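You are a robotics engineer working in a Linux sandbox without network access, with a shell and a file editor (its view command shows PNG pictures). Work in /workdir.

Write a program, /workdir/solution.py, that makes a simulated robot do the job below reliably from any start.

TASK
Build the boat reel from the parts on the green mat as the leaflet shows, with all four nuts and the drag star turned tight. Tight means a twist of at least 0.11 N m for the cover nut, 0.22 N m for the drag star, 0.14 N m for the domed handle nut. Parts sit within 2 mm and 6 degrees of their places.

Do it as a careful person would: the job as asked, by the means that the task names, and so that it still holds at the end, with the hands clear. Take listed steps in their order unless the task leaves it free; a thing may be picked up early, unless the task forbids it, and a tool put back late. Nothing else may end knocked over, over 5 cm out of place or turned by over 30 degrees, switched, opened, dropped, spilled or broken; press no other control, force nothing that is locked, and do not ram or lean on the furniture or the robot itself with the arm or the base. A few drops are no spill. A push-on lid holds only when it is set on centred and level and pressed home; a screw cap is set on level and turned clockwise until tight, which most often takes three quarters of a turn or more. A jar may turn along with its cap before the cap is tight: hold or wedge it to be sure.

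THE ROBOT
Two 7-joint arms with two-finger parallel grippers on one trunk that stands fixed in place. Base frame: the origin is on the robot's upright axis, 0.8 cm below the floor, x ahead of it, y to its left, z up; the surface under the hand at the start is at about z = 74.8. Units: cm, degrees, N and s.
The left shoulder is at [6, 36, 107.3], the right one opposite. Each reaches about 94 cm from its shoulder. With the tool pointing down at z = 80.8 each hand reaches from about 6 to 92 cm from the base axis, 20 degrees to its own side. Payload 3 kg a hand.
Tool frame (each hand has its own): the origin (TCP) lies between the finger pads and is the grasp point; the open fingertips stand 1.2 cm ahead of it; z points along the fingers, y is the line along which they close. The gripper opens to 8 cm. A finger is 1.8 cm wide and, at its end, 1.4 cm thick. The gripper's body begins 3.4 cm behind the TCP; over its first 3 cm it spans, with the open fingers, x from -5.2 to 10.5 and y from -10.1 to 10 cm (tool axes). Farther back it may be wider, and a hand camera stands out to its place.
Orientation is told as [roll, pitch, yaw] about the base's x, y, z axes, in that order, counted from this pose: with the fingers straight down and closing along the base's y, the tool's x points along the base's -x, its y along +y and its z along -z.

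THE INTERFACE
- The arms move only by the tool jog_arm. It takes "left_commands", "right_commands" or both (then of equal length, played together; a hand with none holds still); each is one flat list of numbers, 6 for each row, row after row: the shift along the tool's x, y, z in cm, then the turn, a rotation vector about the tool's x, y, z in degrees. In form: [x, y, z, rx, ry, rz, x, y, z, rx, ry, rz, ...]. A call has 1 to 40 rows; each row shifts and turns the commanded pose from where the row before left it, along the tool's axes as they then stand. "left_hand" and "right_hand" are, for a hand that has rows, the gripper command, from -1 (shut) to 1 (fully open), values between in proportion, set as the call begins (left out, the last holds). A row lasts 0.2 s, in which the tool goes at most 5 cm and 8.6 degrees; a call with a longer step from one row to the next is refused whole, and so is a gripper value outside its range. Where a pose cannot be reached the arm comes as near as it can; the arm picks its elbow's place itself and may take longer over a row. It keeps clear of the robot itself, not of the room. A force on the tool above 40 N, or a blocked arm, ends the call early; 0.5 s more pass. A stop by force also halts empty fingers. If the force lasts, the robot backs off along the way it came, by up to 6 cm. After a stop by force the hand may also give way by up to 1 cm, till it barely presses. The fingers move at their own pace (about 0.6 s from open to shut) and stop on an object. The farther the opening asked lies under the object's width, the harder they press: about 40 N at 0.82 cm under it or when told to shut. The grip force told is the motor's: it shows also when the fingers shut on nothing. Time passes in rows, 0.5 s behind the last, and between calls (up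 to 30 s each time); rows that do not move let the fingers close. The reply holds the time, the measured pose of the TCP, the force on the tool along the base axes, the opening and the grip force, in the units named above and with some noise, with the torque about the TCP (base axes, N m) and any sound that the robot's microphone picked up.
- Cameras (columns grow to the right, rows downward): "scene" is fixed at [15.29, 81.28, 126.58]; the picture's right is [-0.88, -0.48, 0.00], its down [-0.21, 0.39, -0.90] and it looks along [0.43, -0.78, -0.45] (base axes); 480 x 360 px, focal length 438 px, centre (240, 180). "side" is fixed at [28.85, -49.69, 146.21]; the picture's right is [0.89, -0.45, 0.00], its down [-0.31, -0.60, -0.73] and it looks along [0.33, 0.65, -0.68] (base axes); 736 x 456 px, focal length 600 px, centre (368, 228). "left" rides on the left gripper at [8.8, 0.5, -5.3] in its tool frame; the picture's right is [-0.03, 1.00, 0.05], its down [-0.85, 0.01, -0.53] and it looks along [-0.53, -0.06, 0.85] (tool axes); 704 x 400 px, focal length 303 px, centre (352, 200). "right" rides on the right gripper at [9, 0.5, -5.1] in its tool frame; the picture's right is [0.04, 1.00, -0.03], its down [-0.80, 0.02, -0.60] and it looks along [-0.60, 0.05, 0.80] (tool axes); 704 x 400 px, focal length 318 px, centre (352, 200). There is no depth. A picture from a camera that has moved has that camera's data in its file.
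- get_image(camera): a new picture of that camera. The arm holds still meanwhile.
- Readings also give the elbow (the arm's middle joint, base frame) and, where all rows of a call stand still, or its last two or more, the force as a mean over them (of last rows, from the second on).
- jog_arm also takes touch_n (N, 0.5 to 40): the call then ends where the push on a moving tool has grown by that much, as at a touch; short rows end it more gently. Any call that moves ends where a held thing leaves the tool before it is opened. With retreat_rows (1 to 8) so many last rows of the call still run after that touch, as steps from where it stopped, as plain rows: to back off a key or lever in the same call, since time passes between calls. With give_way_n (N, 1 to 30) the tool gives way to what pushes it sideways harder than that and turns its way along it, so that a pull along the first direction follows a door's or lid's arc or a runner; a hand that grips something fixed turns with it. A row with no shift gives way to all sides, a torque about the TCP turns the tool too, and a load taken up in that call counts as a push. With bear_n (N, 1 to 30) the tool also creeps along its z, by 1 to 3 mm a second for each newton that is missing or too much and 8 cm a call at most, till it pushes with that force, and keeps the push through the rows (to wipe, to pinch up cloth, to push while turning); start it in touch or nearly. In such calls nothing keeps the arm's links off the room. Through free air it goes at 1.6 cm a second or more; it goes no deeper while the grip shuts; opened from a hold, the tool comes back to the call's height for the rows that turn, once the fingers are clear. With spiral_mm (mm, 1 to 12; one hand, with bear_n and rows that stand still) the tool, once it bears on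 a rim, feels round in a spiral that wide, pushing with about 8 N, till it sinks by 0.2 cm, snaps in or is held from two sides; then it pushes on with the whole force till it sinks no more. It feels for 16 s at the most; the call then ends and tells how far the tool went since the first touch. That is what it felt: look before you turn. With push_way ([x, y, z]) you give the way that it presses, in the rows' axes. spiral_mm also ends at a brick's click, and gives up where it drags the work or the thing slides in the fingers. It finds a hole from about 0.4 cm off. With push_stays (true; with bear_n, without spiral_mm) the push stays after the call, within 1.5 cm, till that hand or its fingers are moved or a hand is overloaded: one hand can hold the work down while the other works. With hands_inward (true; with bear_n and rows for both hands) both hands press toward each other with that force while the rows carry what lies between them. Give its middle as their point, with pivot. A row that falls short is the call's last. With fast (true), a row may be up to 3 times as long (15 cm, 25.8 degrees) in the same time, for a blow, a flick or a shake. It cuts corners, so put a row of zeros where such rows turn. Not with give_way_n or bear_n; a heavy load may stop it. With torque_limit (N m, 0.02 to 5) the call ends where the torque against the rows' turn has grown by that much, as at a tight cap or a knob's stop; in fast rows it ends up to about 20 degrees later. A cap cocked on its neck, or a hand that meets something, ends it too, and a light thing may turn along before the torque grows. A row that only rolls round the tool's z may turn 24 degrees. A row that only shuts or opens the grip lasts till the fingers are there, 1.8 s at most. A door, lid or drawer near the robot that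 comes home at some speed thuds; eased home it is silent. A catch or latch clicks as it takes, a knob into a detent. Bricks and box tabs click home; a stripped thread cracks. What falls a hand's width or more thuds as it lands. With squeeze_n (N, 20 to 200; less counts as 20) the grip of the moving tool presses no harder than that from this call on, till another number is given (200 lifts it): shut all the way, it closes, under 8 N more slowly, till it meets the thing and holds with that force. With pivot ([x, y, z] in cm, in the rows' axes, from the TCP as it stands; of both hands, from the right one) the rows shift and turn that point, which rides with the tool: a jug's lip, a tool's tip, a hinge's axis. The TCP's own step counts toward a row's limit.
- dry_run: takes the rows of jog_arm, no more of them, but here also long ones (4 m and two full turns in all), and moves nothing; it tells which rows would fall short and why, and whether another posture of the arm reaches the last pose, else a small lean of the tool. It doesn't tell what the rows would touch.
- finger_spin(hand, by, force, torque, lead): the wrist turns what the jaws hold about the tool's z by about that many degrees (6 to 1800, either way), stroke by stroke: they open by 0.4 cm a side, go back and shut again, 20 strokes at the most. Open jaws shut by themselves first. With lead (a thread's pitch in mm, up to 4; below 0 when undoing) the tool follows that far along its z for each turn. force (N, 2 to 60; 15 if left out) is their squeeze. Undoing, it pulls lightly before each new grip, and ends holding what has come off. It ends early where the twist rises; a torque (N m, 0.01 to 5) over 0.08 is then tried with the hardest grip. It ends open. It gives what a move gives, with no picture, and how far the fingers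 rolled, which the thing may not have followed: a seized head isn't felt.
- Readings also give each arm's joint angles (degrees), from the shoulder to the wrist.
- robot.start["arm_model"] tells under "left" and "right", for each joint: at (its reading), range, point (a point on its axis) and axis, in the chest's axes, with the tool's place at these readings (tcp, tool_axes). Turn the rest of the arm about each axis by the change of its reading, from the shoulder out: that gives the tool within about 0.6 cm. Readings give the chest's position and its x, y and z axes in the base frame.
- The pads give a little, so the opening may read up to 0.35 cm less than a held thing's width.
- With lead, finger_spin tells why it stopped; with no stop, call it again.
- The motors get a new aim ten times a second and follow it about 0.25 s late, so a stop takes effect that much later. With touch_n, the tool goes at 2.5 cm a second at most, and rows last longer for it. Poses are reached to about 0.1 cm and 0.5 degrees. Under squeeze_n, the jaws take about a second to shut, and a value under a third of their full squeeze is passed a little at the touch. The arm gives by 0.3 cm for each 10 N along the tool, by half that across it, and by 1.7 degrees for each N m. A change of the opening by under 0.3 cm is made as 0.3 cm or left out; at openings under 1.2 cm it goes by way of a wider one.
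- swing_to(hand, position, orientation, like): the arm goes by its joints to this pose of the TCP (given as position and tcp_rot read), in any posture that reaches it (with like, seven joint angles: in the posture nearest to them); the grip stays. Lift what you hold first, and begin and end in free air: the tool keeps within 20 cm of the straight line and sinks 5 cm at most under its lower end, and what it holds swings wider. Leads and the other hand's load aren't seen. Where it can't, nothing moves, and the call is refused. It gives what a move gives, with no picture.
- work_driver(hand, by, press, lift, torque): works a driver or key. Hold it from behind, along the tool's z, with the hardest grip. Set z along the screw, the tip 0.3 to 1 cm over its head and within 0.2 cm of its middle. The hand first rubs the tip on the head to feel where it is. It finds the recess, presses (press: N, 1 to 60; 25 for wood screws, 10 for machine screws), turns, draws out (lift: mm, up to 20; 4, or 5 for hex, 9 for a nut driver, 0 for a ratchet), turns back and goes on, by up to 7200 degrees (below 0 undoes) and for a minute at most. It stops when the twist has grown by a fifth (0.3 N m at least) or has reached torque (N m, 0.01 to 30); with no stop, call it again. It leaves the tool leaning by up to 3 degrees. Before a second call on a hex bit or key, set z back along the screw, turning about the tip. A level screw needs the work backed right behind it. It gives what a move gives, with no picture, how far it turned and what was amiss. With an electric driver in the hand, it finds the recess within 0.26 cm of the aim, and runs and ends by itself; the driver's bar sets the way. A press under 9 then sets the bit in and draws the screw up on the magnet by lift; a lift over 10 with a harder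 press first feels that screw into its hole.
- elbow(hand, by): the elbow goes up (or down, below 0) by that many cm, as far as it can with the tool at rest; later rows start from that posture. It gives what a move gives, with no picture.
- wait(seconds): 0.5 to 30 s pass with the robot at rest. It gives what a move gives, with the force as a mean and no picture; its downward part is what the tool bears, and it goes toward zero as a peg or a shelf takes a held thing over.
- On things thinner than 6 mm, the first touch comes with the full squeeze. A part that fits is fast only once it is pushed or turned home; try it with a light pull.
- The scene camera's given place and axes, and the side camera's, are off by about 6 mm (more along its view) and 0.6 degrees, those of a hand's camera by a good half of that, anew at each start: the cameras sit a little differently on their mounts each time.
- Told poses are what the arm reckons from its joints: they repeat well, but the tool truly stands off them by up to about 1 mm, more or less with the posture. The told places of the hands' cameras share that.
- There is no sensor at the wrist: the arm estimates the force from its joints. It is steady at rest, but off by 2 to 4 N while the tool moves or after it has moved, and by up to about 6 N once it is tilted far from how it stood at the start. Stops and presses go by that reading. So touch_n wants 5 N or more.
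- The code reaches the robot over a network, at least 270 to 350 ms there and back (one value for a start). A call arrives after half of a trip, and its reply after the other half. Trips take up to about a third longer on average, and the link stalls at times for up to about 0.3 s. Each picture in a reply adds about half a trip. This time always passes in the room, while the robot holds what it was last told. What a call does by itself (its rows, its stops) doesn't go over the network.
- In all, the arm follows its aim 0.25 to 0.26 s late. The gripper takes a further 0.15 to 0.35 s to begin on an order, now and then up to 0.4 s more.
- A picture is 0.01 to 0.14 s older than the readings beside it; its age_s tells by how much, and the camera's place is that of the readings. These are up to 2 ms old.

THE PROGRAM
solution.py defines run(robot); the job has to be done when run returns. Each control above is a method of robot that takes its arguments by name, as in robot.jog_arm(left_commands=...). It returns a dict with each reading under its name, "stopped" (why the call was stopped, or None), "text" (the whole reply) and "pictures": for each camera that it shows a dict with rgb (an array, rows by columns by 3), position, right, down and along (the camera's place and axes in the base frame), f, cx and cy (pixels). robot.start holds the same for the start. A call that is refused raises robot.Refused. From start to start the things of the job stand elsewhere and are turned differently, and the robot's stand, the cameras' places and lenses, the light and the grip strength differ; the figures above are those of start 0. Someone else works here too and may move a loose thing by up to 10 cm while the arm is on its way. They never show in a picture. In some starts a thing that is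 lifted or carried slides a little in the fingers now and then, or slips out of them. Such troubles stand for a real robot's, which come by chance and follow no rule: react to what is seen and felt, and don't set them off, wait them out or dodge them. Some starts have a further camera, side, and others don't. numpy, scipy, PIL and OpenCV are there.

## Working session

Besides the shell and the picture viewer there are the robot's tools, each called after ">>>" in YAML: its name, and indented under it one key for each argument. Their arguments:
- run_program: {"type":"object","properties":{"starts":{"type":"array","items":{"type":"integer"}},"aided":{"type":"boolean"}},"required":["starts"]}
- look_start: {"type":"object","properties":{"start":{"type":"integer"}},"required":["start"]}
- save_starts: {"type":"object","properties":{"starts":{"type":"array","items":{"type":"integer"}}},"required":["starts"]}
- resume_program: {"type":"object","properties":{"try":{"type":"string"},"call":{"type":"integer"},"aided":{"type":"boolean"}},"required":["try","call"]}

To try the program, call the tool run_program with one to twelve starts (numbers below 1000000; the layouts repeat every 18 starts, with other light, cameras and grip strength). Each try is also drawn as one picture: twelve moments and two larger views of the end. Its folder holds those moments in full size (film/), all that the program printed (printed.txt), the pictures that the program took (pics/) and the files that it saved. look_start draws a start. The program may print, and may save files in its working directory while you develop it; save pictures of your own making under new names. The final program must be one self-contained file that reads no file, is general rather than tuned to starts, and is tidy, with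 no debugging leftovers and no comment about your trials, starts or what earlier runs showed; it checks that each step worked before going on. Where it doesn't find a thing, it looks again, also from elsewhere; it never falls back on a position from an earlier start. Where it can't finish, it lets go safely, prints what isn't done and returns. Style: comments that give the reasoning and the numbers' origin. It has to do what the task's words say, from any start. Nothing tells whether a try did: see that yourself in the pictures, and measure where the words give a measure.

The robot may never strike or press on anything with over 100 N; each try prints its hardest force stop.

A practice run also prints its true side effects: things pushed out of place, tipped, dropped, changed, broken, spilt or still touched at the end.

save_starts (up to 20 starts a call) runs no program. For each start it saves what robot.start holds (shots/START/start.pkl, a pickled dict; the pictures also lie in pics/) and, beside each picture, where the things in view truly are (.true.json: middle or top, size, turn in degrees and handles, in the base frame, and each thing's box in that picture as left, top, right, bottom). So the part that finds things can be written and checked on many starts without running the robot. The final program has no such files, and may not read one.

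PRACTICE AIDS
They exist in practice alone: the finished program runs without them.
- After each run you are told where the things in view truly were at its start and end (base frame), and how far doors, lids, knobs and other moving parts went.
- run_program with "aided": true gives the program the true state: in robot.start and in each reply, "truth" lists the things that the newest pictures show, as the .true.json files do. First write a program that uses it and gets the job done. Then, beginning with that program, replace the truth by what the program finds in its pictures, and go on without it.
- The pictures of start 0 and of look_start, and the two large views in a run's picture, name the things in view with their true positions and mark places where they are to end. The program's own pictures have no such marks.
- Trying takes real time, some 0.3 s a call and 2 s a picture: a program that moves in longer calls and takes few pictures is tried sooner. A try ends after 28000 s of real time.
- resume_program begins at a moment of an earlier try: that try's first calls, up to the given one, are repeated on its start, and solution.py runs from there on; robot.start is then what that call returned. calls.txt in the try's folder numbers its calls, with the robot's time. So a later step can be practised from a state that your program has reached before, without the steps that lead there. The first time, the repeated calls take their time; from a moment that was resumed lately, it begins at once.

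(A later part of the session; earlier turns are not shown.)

```bash
cd /workdir; cat src/80_skills.py
```

```text
# ---------------------------------------------------------------- taking and placing

TOUCH = 6  # N; the force reading is off by up to 4 N while the arm moves
# Where to try a part that does not go in at once: so far along the tool's x, which is the camera's
# line of sight and least well known. The bores have 0.03 cm of play. None stands for a spiral.
TRIES = [0, 0.06, -0.06, None, 0.15, -0.15, 0.25, -0.25, 0, None]


def sighted(kind, body, views, others):
    """The loose part, fitted to the pictures taken on the way down to it. It has to show in the latest."""
    if len(views) > 1 and len(body.edges(views[-1], others)) < 0.5 * len(body.edges(views[-1])):
        views.pop()  # something stands between it and the camera
        return body
    if len(views) == 1:
        shifts = grid(1.0, 0.07)
    else:  # the earlier pictures leave open mainly how far along their line of sight it is
        shifts = np.outer(np.arange(-1, 1.01, 0.05) / (len(views) - 1) ** 2, unit(body.middle - views[0].pose.p))
    spins = np.arange(-15, 15, 3) if kind.period and len(views) == 1 else [0]
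    body = scan([body.at(body.pose * Pose(R=about_z(spin))) for spin in spins], views, shifts, others)[1]
    body = fitted(kind, body, views, others, rise=0.2 * (len(views) > 1), lean=5 * (1 < body.pose.tilt < 179))
    score = likeness(kind, body, views[-1:], others)
    debug('sighted', kind, score, body)  #DBG
    if score < (0.35 if len(views) == 1 else 0.15):  # from close by, teeth and knurls blur a rim
        raise Lost('it is not where it was seen before')
    return body


def take(bench, move):
    """Comes down on the part in stages, looking before each, grips it and lifts it off."""
    part, arm, grip, body = move.part, move.arm, move.grip, move.body
    debug('move', part, move)  #DBG
    bench.use(arm)
    bench.move, part.last_seen = move, body.pose.p
    kind, others, views = part.kind, bench.bodies([part]), []
    away = way_up(body.pose * grip.pose)
    bench.travel(arm, grip.tool_at(body, bench.level).moved(2.5 * away + 6.5 * UP))
    arm.grip(grip.opening)
    for height, step in ((2.5, 1.0), (0, 0.3)):
        views.append(arm.look())
        body = sighted(kind, body, views, others)
        goal = grip.tool_at(body, bench.level).moved(height * away)
        arm.steer(goal, step, touch_n=TOUCH, rest=2)
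        if norm(arm.pose.p - goal.p) > 0.35:
            part.blocked.append(goal)
            raise Failed('the hand met something on the way down to it')
    if grip.hold.sink and not arm.shift(-grip.hold.sink * away, 0.1, touch_n=TOUCH, rest=1):
        arm.shift(-0.1 * away)  # the tips have to bear on what it lies on, or they pass over it
    views.append(arm.look())
    body = sighted(kind, body, views, others)
    arm.grip(0)
    move.gripped = True
    if not grip.closed_on(arm.opening):
        raise Lost('the fingers did not close on it')
    # The pads have centred the part between them and set it square to them.
    view = arm.look()
    in_hand, middle = view.tool.inverse() * body.pose, grip.pose.p - 0.5 * away @ body.pose.R
    axis = in_hand.R[:, 2]
    square = swing(axis, unit(axis * ((0, 1, 0) if abs(axis[1]) > 0.7 else (1, 0, 1)))) @ in_hand.R
    body = body.at(view.tool * Pose(in_hand(middle) * (1, 0, 1) - square @ middle, square))
    body = scan([body], [view], np.outer(np.arange(-0.5, 0.51, 0.05), unit(view.tool.R[:, 0] * (1, 1, 0))), others)[1]
    body = refine(body, [view], others, spin=kind.spin)
    arm.load, part.body = body.at(view.tool.inverse() * body.pose), None
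    debug('gripped', kind, arm, view, body, grip)  #DBG
    arm.shift(2.5 * away, 0.7)
    arm.check_load()


def look_at_load(bench, move):
    """Takes a picture, and corrects the held part's pose if it has slid in the pads. One picture
    tells little about depth, so the slide is taken to be vertical."""
    arm, kind, others = move.arm, move.part.kind, bench.bodies()
    arm.check_load()
    view = arm.look()
    held = arm.load.at(view.tool * arm.load.pose)
    first = held  #DBG
    # Toothed parts may also turn: the star about the finger that lies between two of its arms.
    pivot = (-1.85 * held.scale * (kind is STAR), 0, 0)
    spun = [arm.load.pose * about(pivot, [0, 0, angle])
            for angle in (range(-10, 11) if kind in (STAR, RATCHET) else [0])]
    slid = scan([held.at(view.tool * pose) for pose in spun], [view],
                np.outer(np.arange(-0.8, 0.5, 0.02), UP), others)[1]
    if match(slid, [view], others) > max(0.3, match(held, [view], others) + 0.13):
        held = slid
    if kind in (BRIDGE, COVER):  # a push at the rim tips these in the pads, and they are wide enough to show it
        tipped = refine(held, [view], others, rise=0.5, lean=5, spin=kind.spin, reaches=(12, 8, 5, 3, 2))
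        if match(tipped, [view], others) > max(0.6, match(held, [view], others) + 0.13):
            held = tipped
    debug('held', kind, arm, view, first, held, others)  #DBG
    arm.load = held.at(view.tool.inverse() * held.pose)
    return view


def let_go(move):
    move.arm.grip(move.grip.width + LEAVE)
    move.arm.load = None
    move.arm.shift(2.5 * UP, 0.7, rest=1)


def put_down(bench, move):
    """Sets the held part down on a free place of the mat, or else where it was taken from."""
    part, arm, options = move.part, move.arm, []
    spots = free_spots(bench, part) + [move.spot] * (move.spot is not None)
    for spot in spots or [np.array([*move.body.middle[:2], bench.level])]:
        cost, yaw, _ = endings(bench, part, move.grip, spot)[bench.arms.index(arm)]
        options.append((cost + 0.05 * norm(spot - arm.pose.p)
                        + 20 * sum(norm(spot - old.p) < 4 for old in part.blocked), yaw, spot))
    cost, yaw, spot = min(options, key=lambda option: option[0], default=(np.inf, 0, None))
    if cost == np.inf:
        raise Failed('there is no free place for it')
    pose = Pose(spot, bench.frame.pose.R @ about_z(yaw)) * move.grip.rest
    bench.travel(arm, (pose * move.grip.pose).moved(6 * UP))
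    look_at_load(bench, move)
    fallen = arm.load.shape is part.kind.fallen
    goal = pose * (move.grip.pose if fallen else arm.load.pose.inverse())
    for height, step in ((1.0, 1.0), (-0.3, 0.15)):
        arm.steer(goal.moved(height * UP), step, touch_n=TOUCH)
        if arm.pose.p[2] > goal.p[2] + 1.5:
            arm.shift(4 * UP, 1.0)
            part.blocked.append(goal)
            raise Failed('the hand met something on the way down to the mat')
    arm.check_load()
    if fallen:  # give it room to settle, and look for it afterwards
        arm.grip(move.grip.opening + 1)
        arm.load, part.last_seen = None, spot
        bench.fallen.add(part.kind)
        arm.shift(4 * UP, 0.7)
    else:
        part.body, part.blocked = arm.load.at(pose), []
        let_go(move)


def pass_over(bench, move):
    """Turns the held flat part over: the hands meet level in mid air, fingers crossed at right angles, and the
    other one takes it from the far side. Returns that hand's Move."""
    part, giver, taker = move.part, move.arm, bench.other(move.arm)
    kind, scale, middle = part.kind, move.body.scale, np.array([50, 0, bench.level + 31])
    level = {arm: Pose(middle, tool_axes(90 * arm.side, 90) @ about_z(45)) for arm in bench.arms}
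    ready = {arm: Pose(middle + (-4, 36 * arm.side, 2), tool_axes(0)) for arm in bench.arms}
    held, hold = level[giver] * giver.load.pose, kind.holds[0]
    choices = [(held * Pose(R=about_z(like)), Grip(hold, scale, yaw, 0))
               for like in range(0, 360, kind.period or 10) for yaw in hold.closing or [0]]
    held, grip = min(choices, key=lambda choice: norm(rotvec_of((choice[0] * choice[1].pose).R @ level[taker].R.T)))
    level[taker] = held * grip.pose * Pose((0, 0, hold.sink))
    for arm in (giver, taker):
        bench.travel(arm, ready[arm])
    taker.grip(grip.opening)
    try:
        met = (all(arm.go(level[arm] * Pose((0, 0, -8)), rest=1) for arm in (giver, taker))
               and giver.go(level[giver], 2.0, rest=1))
        giver.check_load()
        if not (met and any(taker.go(level[taker], 0.5, touch_n=10, rest=1) for _ in range(2))):
            raise Failed('the hands did not come together')
        taker.grip(0)
        if abs(taker.opening - grip.width) > 0.45:
            taker.grip(grip.opening)
            raise Failed('the other hand did not close on it')
        giver.grip(move.grip.opening)
        giver.load, taker.load = None, Body(kind.shape, level[taker].inverse() * held, scale)
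        bench.move = Move(part, taker, taker.load.at(held), grip)
        bench.move.gripped = True
    finally:
        for arm in (giver, taker):
            arm.shift(-8 * arm.pose.R[:, 2], 2.0)
            arm.go(ready[arm], rest=1)
        bench.park(bench.other(bench.move.arm))
        bench.use(bench.move.arm)
    return bench.move


def line_up(bench, move):
    """Brings the held part over its place. Returns the frame as measured from there, in the same
    pictures as the part, so that the errors of the arm and the camera cancel."""
    part, arm = move.part, move.arm
    bench.travel(arm, move.tool_for(bench.frame, max(part.entry + 5, 13.5)))
    views = [look_at_load(bench, move)]
    arm.steer(move.tool_for(bench.frame, part.entry + 1.3), 1.0, touch_n=8, rest=2)
    views.append(look_at_load(bench, move))
    if move.height(bench.frame) > part.entry + 1.7:
        raise Failed('something is in the way above its place')
    hiding = [arm.load.at(view.tool * arm.load.pose) for view in views]
    frame = refine(bench.frame, views, hiding, rise=0.1, spin=1, riders=[p.body for p in bench.parts if p.done])
    debug('frame', frame, bench.frame)  #DBG
    return frame


def feel_down(move, frame, offset, z):
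    """Lowers the held part, that far off its measured place, to height z or till it touches."""
    arm = move.arm
    aside = offset * unit(arm.pose.R[:, 0] * (1, 1, 0))
    # The joints' friction holds the hand off its aim by the way it last went, so that way is down.
    above = min(move.height(frame) + 0.3, move.part.entry + 0.5)
    poses = [arm.corrected(move.tool_for(frame, above + rise).moved(aside)) for rise in (0.4, 0.2, 0)]
    arm.follow(arm.between(arm.aim, poses[0]) + poses, rest=1)
    arm.steer(move.tool_for(frame, z).moved(aside), 0.13, touch_n=TOUCH, rest=1)


def insert(bench, move):
    """Feels the held part down to where it is let go, or to where its thread starts. Returns the
    frame as measured from there."""
    part, arm = move.part, move.arm
    width, tight = arm.opening, part.kind is BEARING  # it has to be pushed into its cup, and cocks unless it is wiggled
    for _ in range(2):
        frame = line_up(bench, move)
        goal = part.release((arm.load.pose.inverse().p[2] - move.grip.under) / frame.scale)
        in_the_air = not part.thread and goal > part.seat[2] + 0.1
        for offset in [0, None] if tight else TRIES:
            if offset is None:
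                arm.spiral(*((20, 0.2) if tight else (10, 0.4)))
            else:
                feel_down(move, frame, offset, goal if in_the_air else goal - 0.45)
            arm.check_load(width)
            debug('felt', part, arm, frame, offset, goal)  #DBG
            # A thread starts so little below the screw's tip that, after a spiral, only a turn will tell.
            if (move.height(frame) < goal + SEATED * (2 if part.thread and offset is None else 1)
                    and (offset is None or not tight)):
                return frame
    raise Failed('it does not go into its place')


def check_place(bench, move, frame):
    """Looks whether the part that was let go sits on its seat; in doubt, also from other sides.
    Returns its body as seen."""
    part, arm = move.part, move.arm
    views = [arm.look()]
    arm.shift(7 * UP, rest=2)
    views.append(arm.look())
    score, rise, body = over_place(bench, part, frame, views)
    if part.kind is PINION:  # steel on steel hardly shows, but it was felt down to its seat
        return body
    if score < 0.3 or rise > SEATED:
        score, rise, body = at_its_place(bench, part, round_the_reel(bench))
    if score < 0.25:
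        raise Lost('it is not in its place')
    if rise > SEATED:
        part.body = body
        raise Failed('it stands above its seat')
    return body


def press_home(bench, move, frame):
    """Rubs the part round under the shut fingertips, in case an edge rests on the rim of its cup, and presses
    harder than a tight seat takes (25 N), till it is seen to sit level."""
    arm, above = move.arm, move.arm.aim
    for radius, lean in ((0.25, 4), (0.35, 5), (0.45, 6)):  # with an edge on the rim it leans by 8 degrees
        if norm(arm.aim.p - above.p) > 1:
            bench.use(arm)
            bench.travel(arm, above.moved(7 * UP))
            arm.go(above, 1.0, touch_n=8)
        arm.grip(0)
        arm.shift(-1.5 * UP, 0.5, touch_n=8, rest=1)
        arm.rub(8, radius)
        arm.shift(-2.2 * UP, 0.1, touch_n=28)
        debug('pressed', (arm.pose.p - above.p))  #DBG
        arm.go(above, 0.7)
        arm.grip(move.grip.width + LEAVE)
        if check_place(bench, move, frame).pose.tilt < lean:
            return
    raise Failed('it sits askew')


def feel_for(bench, part):
    """Closes the fingers at the part's seat, and counts it as done if they meet it there."""
    part.body = part.seated(bench.frame, 0)
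    move, part.body = plan(bench, part), None
    if move:
        bench.use(move.arm)
        body = move.body.at(Pose(bench.frame.point(part.seat), move.body.pose.R))
        arm, tool = move.arm, move.grip.tool_at(body, bench.level)
        bench.travel(arm, tool.moved(9 * UP))
        arm.grip(move.grip.opening)
        if arm.steer(tool, 0.5, touch_n=TOUCH):
            arm.grip(0)
            if move.grip.closed_on(arm.opening):
                part.body, part.done = body, True
        let_go(move)


def place(bench, move):
    """Sets the held part in its place."""
    frame = insert(bench, move)
    move.part.body = move.part.seated(bench.frame, move.yaw)
    let_go(move)
    (press_home if move.part.kind is BEARING else check_place)(bench, move, frame)
```

View /workdir/runs/058_start203/film.png

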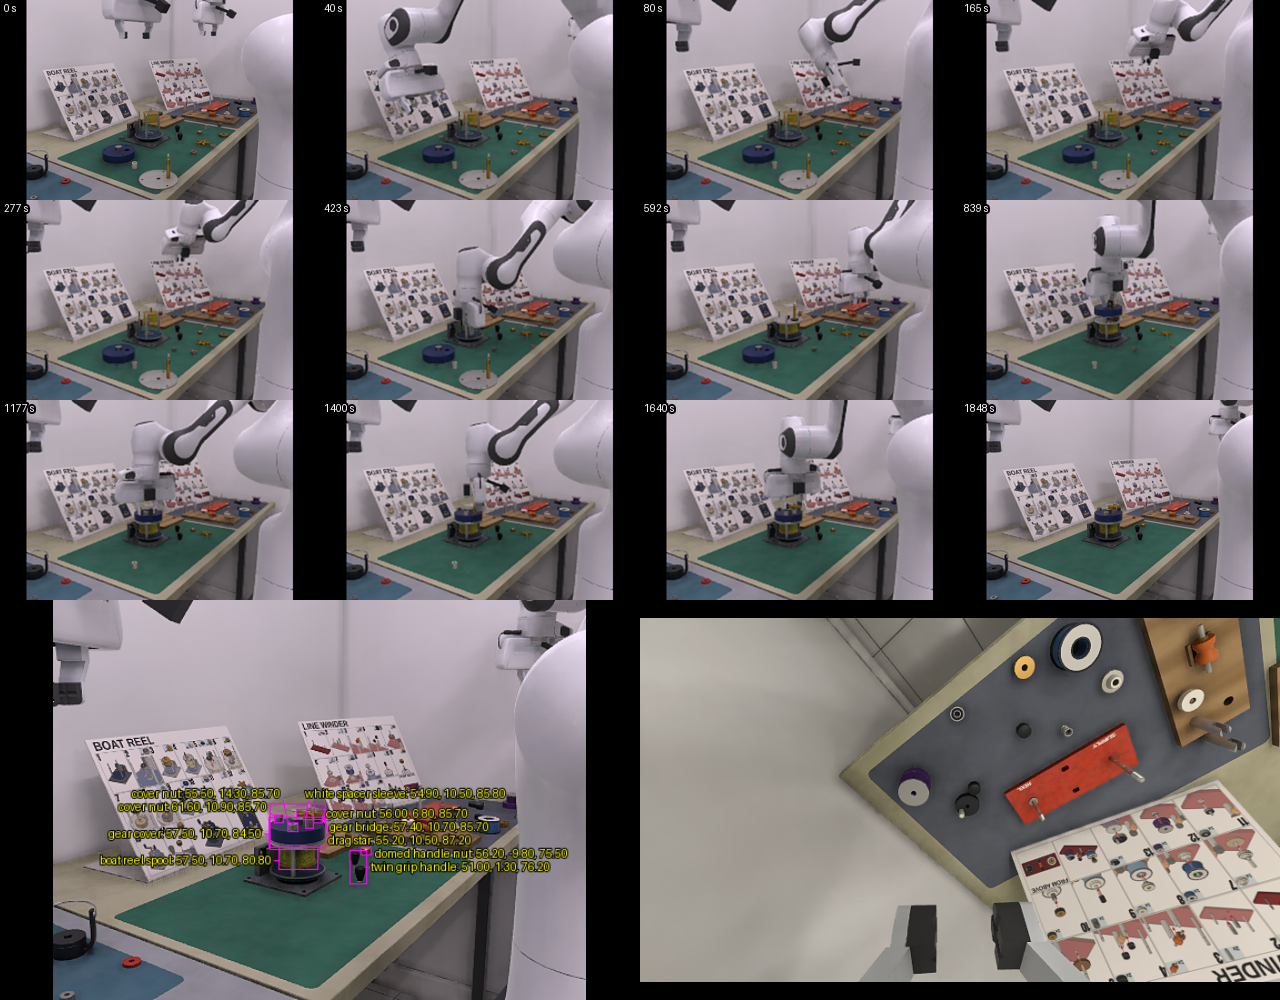

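```bash
cd /workdir; cat src/40_arm.py; sed -n 1,140p src/50_bench.py; sed -n 212,230p src/50_bench.py
```

```text
# ---------------------------------------------------------------- one arm

DOWN = np.diag([-1.0, 1.0, -1.0])  # tool axes at roll = pitch = yaw = 0
STILL = [0.0] * 6
# Lengths from robot.start["arm_model"]: shoulder to elbow, elbow to wrist, and from the wrist
# to the TCP along and across the tool; the forearm's roll axis is 12.1 degrees off its length.
UPPER_ARM, FOREARM, WRIST_ALONG, WRIST_ACROSS, FOREARM_SKEW = 32.66, 39.28, 20.7, 8.8, 12.1


def tool_axes(yaw, tilt=0.0):
    """Fingers down, turned by yaw, then tilted about the closing line toward the camera's side."""
    return about_z(yaw) @ DOWN @ turn([0, tilt, 0])


class Arm:
    """Moves one arm to poses in the base frame and keeps its latest readings."""

    def __init__(self, robot, name):
        self.robot, self.name, self.side = robot, name, 1 if name == 'left' else -1
        self.shoulder = np.add(robot.start['chest position'], robot.start['arm_model'][name]['point'][0])
        self.roll_range = robot.start['arm_model'][name]['range'][6]
        self.read(robot.start)
        self.aim = self.pose  # the commanded pose, from which jog_arm counts
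        picture = robot.start['pictures'].get(name) or self.picture()
        self.camera = Camera(self.pose.inverse() * told_pose(picture))
        self.load = None  # the held part's body, in the tool frame
        self.frame = None  # the reel's frame as this arm's camera places it

    def read(self, reply):
        def own(key):
            return np.array(reply[f'{self.name}_{key}'], float)

        R = Rotation.from_euler('xyz', own('tcp_rot'), degrees=True).as_matrix() @ DOWN
        self.pose, self.force, self.torque = Pose(own('position'), R), own('force'), own('ft_torque')
        self.opening, self.grip_force = float(own('gripper_width')), float(own('grip_force'))
        self.joints, self.elbow = own('joint angles'), own('elbow')
        return reply

    def picture(self):
        return self.robot.get_image(camera=self.name)['pictures'][self.name]

    def look(self):
        return View(self.picture(), self.camera, self.opening)

    def posture(self, tool):
        """With the elbow up: the wrist's place, its bend (joint 6) and its roll (joint 7)."""
        z, forearm = tool.R[:, 2], unit((tool.p - self.shoulder) * (1, 1, 0))
        for _ in range(5):
            out = unit(forearm - z * (forearm @ z))
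            wrist = tool.p - WRIST_ALONG * z - WRIST_ACROSS * out
            reach, line = norm(wrist - self.shoulder), unit(wrist - self.shoulder)
            cosine = (reach ** 2 + FOREARM ** 2 - UPPER_ARM ** 2) / (2 * reach * FOREARM)
            dip = math.acos(np.clip(cosine, -1, 1)) + math.radians(FOREARM_SKEW)
            forearm = unit(forearm + 3 * (line * math.cos(dip) - unit(UP - line * line[2]) * math.sin(dip)))
        bend = math.degrees(math.acos(np.clip(forearm @ z, -1, 1))) * np.sign(np.cross(z, out) @ np.cross(line, UP))
        roll = -self.side * math.degrees(math.atan2(out @ tool.R[:, 1], -out @ tool.R[:, 0]))
        middle = np.mean(self.roll_range)
        return wrist, bend, middle + wrap(roll - middle)

    def spare(self, tool):
        """How far the pose keeps off the arm's limits: 0 just within them, 1 at ease."""
        wrist, bend, roll = self.posture(tool)
        return min(UPPER_ARM + FOREARM - 0.5 - norm(wrist - self.shoulder),
                   (norm((wrist - self.shoulder)[:2]) - 21) / 2,
                   (bend - 6) / 4, 166 - bend, (roll - self.roll_range[0] - 6) / 6, (self.roll_range[1] - 6 - roll) / 6)

    def strain(self, tool):
        """A cost that grows toward the arm's limits."""
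        spare = self.spare(tool)
        return 1.5 / spare if spare > 0.1 else np.inf

    def between(self, a, b, step=4.0, twist=7.5):
        """Poses from a (not included) to b, rolling the way round that joint 7 allows."""
        lean = rotvec_of(swing(a.R[:, 2], b.R[:, 2]))
        expected = (self.side * (self.posture(a)[2] - self.posture(b)[2])
                    + azimuth(a.p - self.shoulder) - azimuth(b.p - self.shoulder))
        roll = expected + wrap(rotvec_of((turn(lean) @ a.R).T @ b.R)[2] - expected)
        n = max(1, math.ceil(max(norm(b.p - a.p) / step, math.hypot(norm(lean), roll) / twist)))
        return [Pose(a.p + (b.p - a.p) * t, turn(lean * t) @ a.R @ about_z(roll * t))
                for t in np.arange(1, n + 1) / n]

    def jog(self, rows, opening=None, **options):
        if opening is not None:
            options[self.name + '_hand'] = float(np.clip(opening / 4 - 1, -1, 1))
        options[self.name + '_commands'] = [float(x) for row in rows for x in row]
        return self.read(self.robot.jog_arm(**options))

    def follow(self, poses, rest=0, **options):
        """Runs through the poses, then rests for some rows. False if it stopped or fell short."""
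        poses = list(poses) + [poses[-1]] * rest
        for first in range(0, len(poses), 40):
            rows = []
            for pose in poses[first:first + 40]:
                # jog_arm keeps two decimals; what a row loses by that is made up in the next.
                step = self.aim.inverse() * pose
                rows.append(np.round([*step.p, *rotvec_of(step.R)], 2))
                self.aim = self.aim * Pose(rows[-1][:3], turn(rows[-1][3:]))
            reply = self.jog(rows, **options)
            miss = self.aim.inverse() * self.pose
            if reply['stopped'] or 'out of reach' in reply['text'] or norm(miss.p) > 1.2:
                self.aim = self.pose
                if 'left the tool' in reply['text']:
                    self.jog([STILL] * 3)  # once the fingers stand, their opening tells
                    self.check_load()
                return False
        return True

    def go(self, goal, step=4.0, **options):
        return self.follow(self.between(self.aim, goal, step), **options)

    def shift(self, way, step=4.0, **options):
        return self.go(self.aim.moved(way), step, **options)

    def corrected(self, goal):
        """The aim for a goal, allowing for how far friction leaves the tool behind its aim."""
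        return Pose(self.aim.p + goal.p - self.pose.p, goal.R @ self.pose.R.T @ self.aim.R)

    def steer(self, goal, step=1.0, **options):
        return self.go(self.corrected(goal), step, **options)

    def grip(self, opening):
        """Sets the opening and waits till the fingers stand."""
        self.jog([STILL] * 3, opening=opening)
        for _ in range(5):
            before = self.opening
            if abs(before - opening) < 0.1 or (opening == 0 and self.grip_force > 20):
                break
            self.jog([STILL] * 2)
            if abs(self.opening - before) < 0.03:
                break

    def spiral(self, force, width):
        """Lets the arm feel round for the hole under the held part, and push it in with that force."""
        self.jog([STILL] * 5, bear_n=force, spiral_mm=10 * width, push_way=[float(x) for x in -UP @ self.aim.R])
        self.aim = self.pose

    def rub(self, force, radius):
        """Goes once round a small level circle while bearing down with that force."""
        middle = self.aim
        self.follow([middle] * 3 + [middle.moved(radius * heading(way)) for way in range(0, 361, 30)] + [middle],
                    bear_n=force)
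        self.aim = self.pose

    def spin(self, angle, twist):
        """Lets the wrist turn what the fingers hold; True if that twist stopped it.
        It tells so only if given a lead."""
        reply = self.read(self.robot.finger_spin(hand=self.name, by=angle, force=60, torque=twist, lead=0.1))
        self.aim = self.pose
        return 'rose to the torque' in reply['text']

    def check_load(self, width=0.6):
        """The fingers close when they lose a part; on the reel only as far as the post or shaft that it was on."""
        if self.load and self.opening < width - 0.3:
            self.load = None
            raise Lost('it slipped out of the fingers')

    def lift_elbow(self):
        """The elbow drifts sideways as the arm works; poses repeat best with it on top."""
        across = unit(np.cross(UP, self.posture(self.pose)[0] - self.shoulder))
        if abs((self.elbow - self.shoulder) @ across) > 7:
            try:
                self.read(self.robot.elbow(hand=self.name, by=15))
            except self.robot.Refused:
                pass


# ---------------------------------------------------------------- the bench

REEL = 5.2  # the radius of the reel's plates


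class Bench:
    """What is known to stand on the table, and moves that keep clear of it."""

    def __init__(self, robot):
        self.robot = robot
        self.arms = [Arm(robot, 'left'), Arm(robot, 'right')]
        self.active = None
        self.frame = None
        self.ground = None
        self.wide_views = []  # the pictures in which the frame was first looked for
        self.first_views = []  # the pictures that the cameras were calibrated from
        self.leaflets = []
        self.boards = []
        self.parts = kit()
        self.fallen = set()  # the kinds of which a part has slipped from the fingers
        self.misses = []  # places where a part was thought to be, and was not
        self.move = None  # the Move under way

    @property
    def level(self):
        return self.frame.pose.p[2]

    @property
    def deck(self):
        """The height of the reel's topmost wide face, in the frame's axes; at first that is the side plate."""
        return max([2.3] + [p.seat[2] + p.kind.mark[2] for p in self.parts if p.done and p.kind.radii[0] > 3])

    def other(self, arm):
        return self.arms[arm is self.arms[0]]

    def bodies(self, but=()):
        return [self.frame, *self.leaflets, *(p.body for p in self.parts if p.body and p not in but)]

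    def gap(self, points, but=()):
        """The least distance from the points to anything known on the table."""
        return min(body.gap(points) for body in self.bodies(but) + self.boards)

    def wrist_gap(self, arm, tool):
        """The room round the arm's last link, and under the wrist, which comes low when the hand points away from
        the robot. That is taken for a slab, 10 cm thick and 22 cm wide, that reaches 12 cm back from joint 6."""
        wrist, bend, _ = arm.posture(tool)
        half = 6 + 4.5 * (bend < 25)  # a nearly straight wrist swings that far aside with a small shift of the elbow
        ahead = unit(wrist - arm.shoulder)
        aside = unit(np.cross(UP, ahead))
        points = np.vstack([body.skin for body in self.bodies() if body not in self.leaflets])
        flange = min(solid.distance(tool.inverse()(points[points[:, 2] > self.level + 2.5])).min() for solid in FLANGE)
        points = (points - wrist) @ np.array([ahead, aside, np.cross(ahead, aside)]).T
        slab = norm(points - np.clip(points, (-12, -half, 0), (0, half, 0))).min()
        return min(flange + 0.5, slab - 5, wrist[2] - self.level - BOARD.bound.z1 - 5)

    def is_free(self, arm, tool, margin):
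        """Whether the hand can pass this pose at speed."""
        points = tool(np.vstack([HOUSING[::3], finger_points(arm.opening)[::4],
                                 *([arm.load.skin] if arm.load else [])]))
        if self.ground:
            # A loose part may have been moved anywhere on the mat. Beside it stand the neighbours' things.
            beside = self.ground.beside(points)
            loose = max([BOARD.bound.z1] + [p.kind.height * p.body.scale for p in self.parts if p.body and not p.done])
            floor = np.where(beside > 1, np.minimum(11 + beside, 24), loose)
            for part in self.parts if arm.load is None else ():
                # It may jut out from the reel.
                if part.body is None and part.kind in self.fallen and not part.kind.small:
                    near = norm(self.frame.local(points)[:, :2]) < REEL + part.kind.radius
                    floor = np.maximum(floor, near * (part.entry + part.kind.height - 1))
        else:
            # Nothing on the mat is taller than the frame; the leaflet leans away from 16 cm behind that.
            floor = np.clip((self.frame.local(points)[:, 0] - 16) / math.tan(math.radians(31)), 11.5, 27)
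        return ((points[:, 2] - floor).min() > self.level + margin
                and self.gap(points) > margin and self.wrist_gap(arm, tool) > margin)

    def route(self, arm, goal):
        """The lowest free way to the goal: straight, or up, across and down."""
        start, stops = arm.aim, []
        # A part that slips comes to less harm the lower and gentler it is carried, so it is raised only near its goal.
        for rise, share in itertools.product(np.arange(0, goal.p[2] - start.p[2] - 2) if arm.load else (),
                                             (1, 0.6, 0.4, 0.2)):
            low = Pose(start.p + share * (goal.p - start.p) * (1, 1, 0) + rise * UP, goal.R)
            if self.is_free(arm, low, 1.6):
                stops.append([start, start.moved(rise * UP), low, low.moved((goal.p - low.p) * UP), goal])
        stops.append([start, goal])
        for z in np.arange(min(start.p[2], goal.p[2]) + 2, self.level + 36, 2.0):
            stops.append([start] + [end.moved(UP * (z - end.p[2])) for end in (start, goal) if z > end.p[2]] + [goal])
        # Where the way would stretch or fold the arm too far, pass a pose in mid reach.
        way = unit(unit((start.p - arm.shoulder) * (1, 1, 0)) + unit((goal.p - arm.shoulder) * (1, 1, 0)))
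        roll = (arm.posture(start)[2] + arm.posture(goal)[2]) / 2
        for height, rise, fall in itertools.product((17, 28), (0, 5, 10, 20), (0, 5, 10, 20)):
            middle = Pose([*(arm.shoulder + 55 * way)[:2], self.level + height],
                          tool_axes(azimuth(way) + arm.side * roll))
            stops.append([start, start.moved(rise * UP), middle, goal.moved(fall * UP), goal])
        for corners in stops:
            legs = [arm.between(a, b, 2.0 if arm.load else 4.0) for a, b in zip(corners, corners[1:])]
            if not all(arm.spare(pose) > min(0, arm.spare(start) - 0.1) for leg in legs for pose in leg):
                continue
            # Straight up from the start and down to the goal was checked when these were chosen.
            across = [pose for a, b in zip(corners, corners[1:]) if norm((a.p - b.p)[:2]) + norm(a.R - b.R).sum() > 0.01
                      for pose in [a] + arm.between(a, b, 2.0)]
            if all(self.is_free(arm, pose, 1.6) for pose in across):
                return [pose for leg in legs for pose in leg + leg[-1:]]
        return None

    def travel(self, arm, goal):
        for _ in range(3):
            poses = self.route(arm, goal)
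            if poses is None:
                break
            arrived = arm.follow(poses, rest=1)
            arm.check_load()
            arm.lift_elbow()
            if arrived:
                return
        raise Failed(f'the {arm.name} hand found no way')

    def park(self, arm):
        way = arm.side * 35
        self.travel(arm, Pose([*(arm.shoulder + 42 * heading(way))[:2], self.level + 34], tool_axes(way)))

    def use(self, arm):
        """Parks the other arm out to its own side, and calibrates this one's camera at first use."""
        if arm is not self.active:
            self.park(self.other(arm))
            self.active = arm
        if arm.frame is None:
            self.calibrate(arm)
        for part in self.parts:
            if part.done:
                part.body = part.body.at(arm.frame.pose * self.frame.pose.inverse() * part.body.pose)
        self.frame = arm.frame

    def locate_frame(self):
        """Looks from where the hands start, and if need be from high above the table's middle."""
        level = 74.0  # the surface's told height is 74.8, give or take a centimetre or two
        self.wide_views = [arm.look() for arm in self.arms]
        found = [find_frame(view, level) for view in self.wide_views]
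        for x, arm in itertools.product((58, 46, 68), self.arms):
            if max(score for score, _ in found) > 0.5:
    def survey(self):
        """Pictures of the whole mat, from a ring of places round the frame."""
        self.use(self.active or self.arms[0])
        ring = [(10, 0), (10, 22), (-3, 22), (-16, 22), (-16, 0), (-16, -22), (-3, -22), (10, -22)]
        views = self.look_down([self.frame.pose([x, y, 26]) for x, y in ring])
        if self.other(self.active).frame is None:
            self.use(self.other(self.active))
        return views
```

```bash
cd /workdir; cat dev/lib.py dev/show.py dev/pc.py | cut -c1-260; sed -n 44,75p src/30_vision.py; for s in 188 189 203; do echo $s; ls runs/058_start$s/pics | grep png | sed 's/.png//; s/_left/L/; s/_right/R/' | sort -n | tr '\n' ' '; echo; done
```

```text
import glob,sys
for f in sorted(glob.glob('/workdir/src/*.py')): exec(compile(open(f).read(),f,'exec'))
from vw import sv,zoom,load
def mkviews(L,cams=None):
    cams={} if cams is None else cams
    out=[]
    for p in L:
        if p['arm'] not in cams: cams[p['arm']]=Camera(Pose(p['p'],p['R']).inverse()*told_pose(p))
        out.append(View(p,cams[p['arm']],p['w']))
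    return out,cams
def draw(view,bodies,size=500,pad=12,g=0.8,others=()):
    rows=[(b,b.edges(view,[o for o in bodies if o is not b]+list(others))) for b in bodies]
    uv=np.vstack([view.trace(b,r)[0] for b,r in rows])
    if not len(uv): return np.zeros((size,size,3),'u1')
    lo,hi=uv.min(0)-pad,uv.max(0)+pad; w=int(max(hi-lo)); c=((lo+hi-w)/2).astype(int); s=size/w
    im=zoom(view.rgb,c[0],c[1],w,w,s,g,False)
    for q in (uv-c+.5)*s-.5: cv2.circle(im,tuple(np.rint(q*4).astype(int)),5,(255,0,60),-1,cv2.LINE_AA,2)
    return im
def adjust_shape(scene, spread, reaches=(3,2.5,2,1.5,1.5,1.5)):
    spread = np.asarray(spread, float); x=np.zeros(len(spread))
    def allrows(v,b): return np.vstack([e for s in b.shape for e in s.edges(b.local(v.pose.p))])
    for reach in reaches:
        found=[]
        for v,b,others in scene(x):
            rows=allrows(v,b); P=b.point(rows[:,:3]); m=v.shows(P)
            for o in (b,*others): m&=~o.hides(P,v.pose.p)
            uv,n=v.trace(b,rows[m]); found.append((m,n,*v.nearest_edges(uv,n,rows[m,6],reach),rows))
        def across(y):
            o=[]
            for (v,b,_),f in zip(scene(y),found):
                r=allrows(v,b); r=r if len(r)==len(f[0]) else f[4]
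                o.append((v.project(b.point(r[f[0],:3]))*f[1]).sum(1))
            return np.concatenate(o)
        here=across(x); J=np.array([(across(x+1e-5*e)-here)/1e-5 for e in np.eye(len(x))]).T
        off=np.concatenate([f[2] for f in found]); st=np.concatenate([f[3] for f in found]); step=np.zeros(len(x))
        for width in np.geomspace(reach,max(.4,reach/5),6):
            w=st/(1+((off-J@step)/width)**2)**2/.25; N=J.T@(J*w[:,None])+np.diag(spread**-2.)
            step=np.linalg.solve(N,J.T@(w*off)-x/spread**2)
        x=x+step
    return x,np.linalg.inv(N)
def measure(name,fn,D,p,yaw,s,views,sp=.1,freez=1e-4):
    K=list(D)
    def body(x): return Body(fn({k:D[k]+v for k,v in zip(K,x[4:])}),Pose(np.array(p)+x[:3],about_z(yaw+x[3])),s)
    b=body(np.zeros(4+len(K))); views=[v for v in views if len(b.edges(v))>15]
    x,C=adjust_shape(lambda x:(lambda b:[(v,b,()) for v in views])(body(x)),[1,1,freez,3]+[2 if k.startswith('a_') else sp for k in K])
    b=body(x); print(name,len(views),b.pose.p,round(b.pose.yaw,2),'match %.2f'%match(b,views),{k:round(float(D[k]+v),3) for k,v in zip(K,x[4:])})
    views.sort(key=lambda v:-len(b.edges(v))/norm(v.pose.p-b.pose.p)**2)
    return b,views
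def runviews(r):
    L=load(r); S=load(r,'state.pkl'); V,c=mkviews(L)
    for k in c: e=S['arms'][k]['error']; c[k].correction=Pose(e[:3],turn(e[3:])); vars(c[k]).update(S['arms'][k].get('more',{}))
    for i,(v,p) in enumerate(zip(V,L)): v.tag=p['tag']; v.log=p; v.id=i
    return V,S
TNAME={'bearing':'bearing','spool':'spool','bridge':'gear bridge','ratchet wheel':'ratchet','pinion':'pinion gear','drive gear':'brass drive gear','drag disc':'carbon','pressure plate':'pressure','gear cover':'gear cover','cover nut':'cover nut','spacer sleeve
ALLK=[BEARING,SPOOL,BRIDGE,RATCHET,PINION,GEAR,DISC,PLATE,COVER,NUT,SLEEVE,STAR,HANDLE,CAP]
SURVEYS=[(16,s) for s in range(18,27)]+[(9,9),(9,13),(9,2),(9,6)]
class FakeRobot:
    Refused=Exception
    def __init__(s,n):
        import tr; s.start=tr.start(n)
def bench_of(r):
    V,S=runviews(r); B=Bench(FakeRobot(r[1] if r[1]<36 else r[1]%18))
    for a in B.arms:
        W=[v for v in V if v.log['arm']==a.name]; a.camera=W[0].camera; f=S['arms'][a.name]['frame']; B.frame=a.frame=Body(FRAME,Pose(*f[:2]),f[2]); a.cal=W[1:6]
    return B,V,S
def true_bodies(T,s,dz=.06):
    return [(k,Body(k.shape,Pose([*t['centre'][:2],t['foot_top_z'][0]+dz],about_z(t['yaw']+(90 if k in (BRIDGE,COVER) else 0))),s),t) for k in ALLK for t in T if TNAME[k.name] in t['name']]
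import pickle
def logof(r): return pickle.load(open(f"/workdir/runs/{r[0]:03d}_start{r[1]}/log.pkl","rb"))
def pick(r,ids):
    L=pickle.load(open(f'/workdir/runs/{r[0]:03d}_start{r[1]}/log.pkl','rb')); S=load(r,'state.pkl'); L2=[]
    for i in ids: p=dict(L[i]); p['rgb']=cv2.imread(f'/workdir/runs/{r[0]:03d}_start{r[1]}/views/{i}.png'); L2.append(p)
    V,c=mkviews(L2)
    for k in c: e=S['arms'][k]['error']; c[k].correction=Pose(e[:3],turn(e[3:])); vars(c[k]).update(S['arms'][k].get('more',{}))
    for i,v,p in zip(ids,V,L2): v.tag=p['tag']; v.log=p; v.id=i
    return V,S
from lib import *
import sys
K={k.name:k for k in ALLK}
def crop(v,p,r,size=330):
    c=v.project(p); w=int(2*r*v.f/norm(v.pose.p-p)); im=zoom(v.rgb,int(c[0]-w/2),int(c[1]-w/2),w,w,size/w,.8,False); cv2.putText(im,str(v.id),(2,14),0,.5,(255,0,0),1); return im
def fits(v): return [Body(K[n].shape,Pose(p,R),s) for w,n,p,R,s in v.log.get('fit',[]) if w!='found']
def frame_of(S,v): f=S['arms'][v.log['arm']]['frame']; return Body(FRAME,Pose(*f[:2]),f[2])
if __name__=='__main__':
    V,S=runviews(eval(sys.argv[1])); ids=eval(sys.argv[2])
    if len(sys.argv)>3: a=eval(sys.argv[3]); sv('a',[crop(V[i],frame_of(S,V[i]).point(a[:3]),a[3]) for i in ids],4)
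    else: sv('a',[draw(V[i],fits(V[i])[-1:],330) if fits(V[i]) else crop(V[i],V[i].tool.p,4) for i in ids],4)
import json,glob,sys,re,cv2,numpy as np
def crops(run,P,r=5,ids=None,size=250):
    out=[]
    for f in sorted(glob.glob(f'/workdir/runs/{run}/pics/*.json'),key=lambda f:int(re.findall(r'(\d+)_\w+\.json',f)[0])):
        n=int(re.findall(r'(\d+)_\w+\.json',f)[0])
        if ids and not ids(n): continue
        c=json.load(open(f)); q=np.array([c['right'],c['down'],c['along']])@(np.array(P)-c['position'])
        u=q[:2]/q[2]*c['f']+(c['cx'],c['cy'])
        if q[2]>3 and 5<u[0]<2*c['cx']-5 and 5<u[1]<2*c['cy']-5 and np.linalg.norm(q)<40:
            w=int(2*r*c['f']/q[2]); im=cv2.resize(cv2.getRectSubPix(cv2.imread(f[:-4]+'png'),(w,w),tuple(map(float,u))),(size,size),interpolation=cv2.INTER_CUBIC)
            cv2.putText(im,'%d d%.0f'%(n,np.linalg.norm(q)),(2,14),0,.5,(0,0,255),1); out.append(im)
    return out
def sheet(I,n=6):
    I=I+[I[0]*0]*(-len(I)%n); cv2.imwrite('/workdir/v/a.png',np.vstack([np.hstack(I[i:i+n]) for i in range(0,len(I),n)]))
if __name__=='__main__':
    I=crops(sys.argv[1],eval(sys.argv[2])); print(len(I)); sheet([I[i] for i in np.unique(np.linspace(0,len(I)-1,24).astype(int))])
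def told_pose(picture):
    axes = np.array([picture['right'], picture['down'], picture['along']]).T
    return Pose(picture['position'], Rotation.from_matrix(axes).as_matrix())


class View:
    """One picture of a hand camera, prepared for edge work."""

    def __init__(self, picture, camera, opening):
        self.camera, self.told, self.f = camera, told_pose(picture), picture['f']
        self.centre = np.array([picture['cx'], picture['cy']]) - 0.5
        self.tool = self.told * camera.told_mount.inverse()
        self.opening = opening
        self.rgb = np.asarray(picture['rgb'])
        self.smooth = cv2.GaussianBlur(self.rgb.astype(np.float32), (0, 0), 0.6)
        self.clear = np.zeros(self.rgb.shape[:2], np.uint8)
        self.clear[3:-3, 3:-3] = 1
        for piece in finger_pieces(opening):
            hull = cv2.convexHull(np.rint(self.project(self.tool(piece))).astype(np.int32))
            cv2.fillConvexPoly(self.clear, hull, 0)
            cv2.polylines(self.clear, [hull], True, 0, 5)
        self.fields = {}

    @property
    def pose(self):
        return self.told * self.camera.correction

    def project(self, points):
        pose = self.pose
        q = (np.asarray(points) - pose.p) @ pose.R
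        return q[..., :2] / np.maximum(q[..., 2:], 0.5) * self.f + self.centre

188
000L 000R 000_scene 000_side 001L 002R 008L 011L 015L 019L 022L 025L 027L 030L 032L 035L 041R 045R 048R 052R 056R 059R 061R 064R 070L 072L 074L 076L 079L 085R 087R 089R 091R 093R 098R 100R 102R 104R 106R 111R 113R 115R 117R 119R 125L 128L 130L 132L 138L 146L 148L 150L 156L 158L 162L 165L 167L 169L 173L 175L 177L 179L 184L 186L 199L 201L 207R 209R 211R 213R 216R 218R 224R 226R 231L 234L 236L 238L 241L 243L 249L 251L 255R 257R 261R 263R 266R 268R 273R 275R 279R 281R 283R 285R 288R 290R 295R 298R 301R 303R 305R 307R 310R 312R 318R 320R 324R 326R 330R 332R 335R 337R 342R 344R 348R 350R 352R 354R 357R 359R 364R 366R 371L 373L 375L 377L 380L 382L 389L 391L 394L 396L 398L 400L 405L 407L 443L 445L 450R 452R 455R 457R 460R 462R 515R 517R 520R 522R 524R 526R 529R 531R 584R 586R 589R 591R 593R 595R 599R 601R 606R 608R 611L 613L 616L 618L 621L 623L 625L 627L 630L 632L 634L 636L 639L 641L 644L 646L 648L 650L 652L 654L 657L 660L 662L 664L 666L 668L 671L 673L 675L 677L 
189
000L 000R 000_scene 000_side 001L 002R 008L 012L 015L 019L 023L 025L 028L 031L 038R 041R 045R 049R 052R 055R 057R 060R 062R 065R 070L 073L 075L 077L 079L 084R 086R 089R 091R 093R 097R 099R 101R 103R 105R 109R 111R 113R 115R 117R 121R 123R 125R 127R 133R 142R 144R 148R 151R 153R 156R 158R 160R 163R 166R 168R 182R 184R 187R 189R 192R 194R 197R 199R 205R 207R 210R 212R 214R 217R 220R 222R 228R 230R 233R 235R 238R 241R 244R 246R 251R 254R 257R 259R 261R 263R 267R 269R 274R 276R 279R 282R 284R 286R 289R 291R 297R 299R 303R 305R 308R 310R 314R 316R 321R 323R 327R 329R 331R 333R 336R 338R 343R 346R 350L 352L 354L 356L 359L 361L 368L 370L 373L 375L 378L 380L 384L 386L 421L 423L 426L 428L 430L 432L 435L 437L 491L 493L 496L 498L 500L 502L 506L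 508L 561L 563L 567R 569R 571R 573R 576R 578R 588R 590R 593R 595R 597R 599R 607R 609R 611R 613R 615R 617R 620R 622R 624R 626R 628R 631R 634R 636R 641R 643R 645R 647R 649R 651R 655R 657R 659R 664R 666R 668R 670R 672R 674R 678R 680R 682R 687R 689R 691R 693R 695R 697R 700R 702R 704R 710R 712R 714R 716R 718R 720R 723R 725R 727R 
203
000L 000R 000_scene 000_side 001L 002R 007L 011L 015L 019L 022L 025L 027L 030L 032L 035L 041R 045R 049R 052R 056R 059R 061R 064R 068R 070R 072R 075R 077R 081R 083R 085R 088R 090R 094R 096R 098R 100R 103R 108L 110L 113L 115L 119L 128R 130R 132R 135R 137R 143L 145L 147L 150L 160L 162L 170R 172R 174R 176R 180R 182R 195R 197R 201R 203R 205R 207R 210R 213R 218R 220R 223R 225R 228R 230R 233R 235R 241R 243R 246R 248R 251R 253R 257R 259R 264R 266R 270R 272R 274R 276R 279R 281R 287R 289R 292R 294R 296R 298R 302R 304R 309R 311R 315R 318R 321R 323R 326R 328R 333R 335R 341L 343L 345L 347L 350L 352L 358L 360L 363L 365L 367L 369L 372L 374L 381L 383L 388R 390R 393R 395R 400R 402R 436R 438R 442R 444R 446R 448R 452R 454R 512R 514R 518R 520R 522R 524R 528R 530R 583R 585R 588R 590R 592R 594R 598R 600R 610R 612R 614R 618L 621L 625L 627L 629L 631L 634L 636L 664L 666L 669L 671L 673L 676L 683L 685L 689R 691R 694L 696L 698L 700L 704R 707R 710L 712L 
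```

>>> save_starts:
  starts: [186,188,189,203]

```text
shots/186: start.pkl, pics/000_scene.true.json, pics/000_right.true.json, pics/000_left.true.json, pics/000_side.true.json
shots/188: start.pkl, pics/000_scene.true.json, pics/000_right.true.json, pics/000_left.true.json, pics/000_side.true.json
shots/189: start.pkl, pics/000_scene.true.json, pics/000_right.true.json, pics/000_left.true.json, pics/000_side.true.json
shots/203: start.pkl, pics/000_scene.true.json, pics/000_right.true.json, pics/000_left.true.json, pics/000_side.true.json
```

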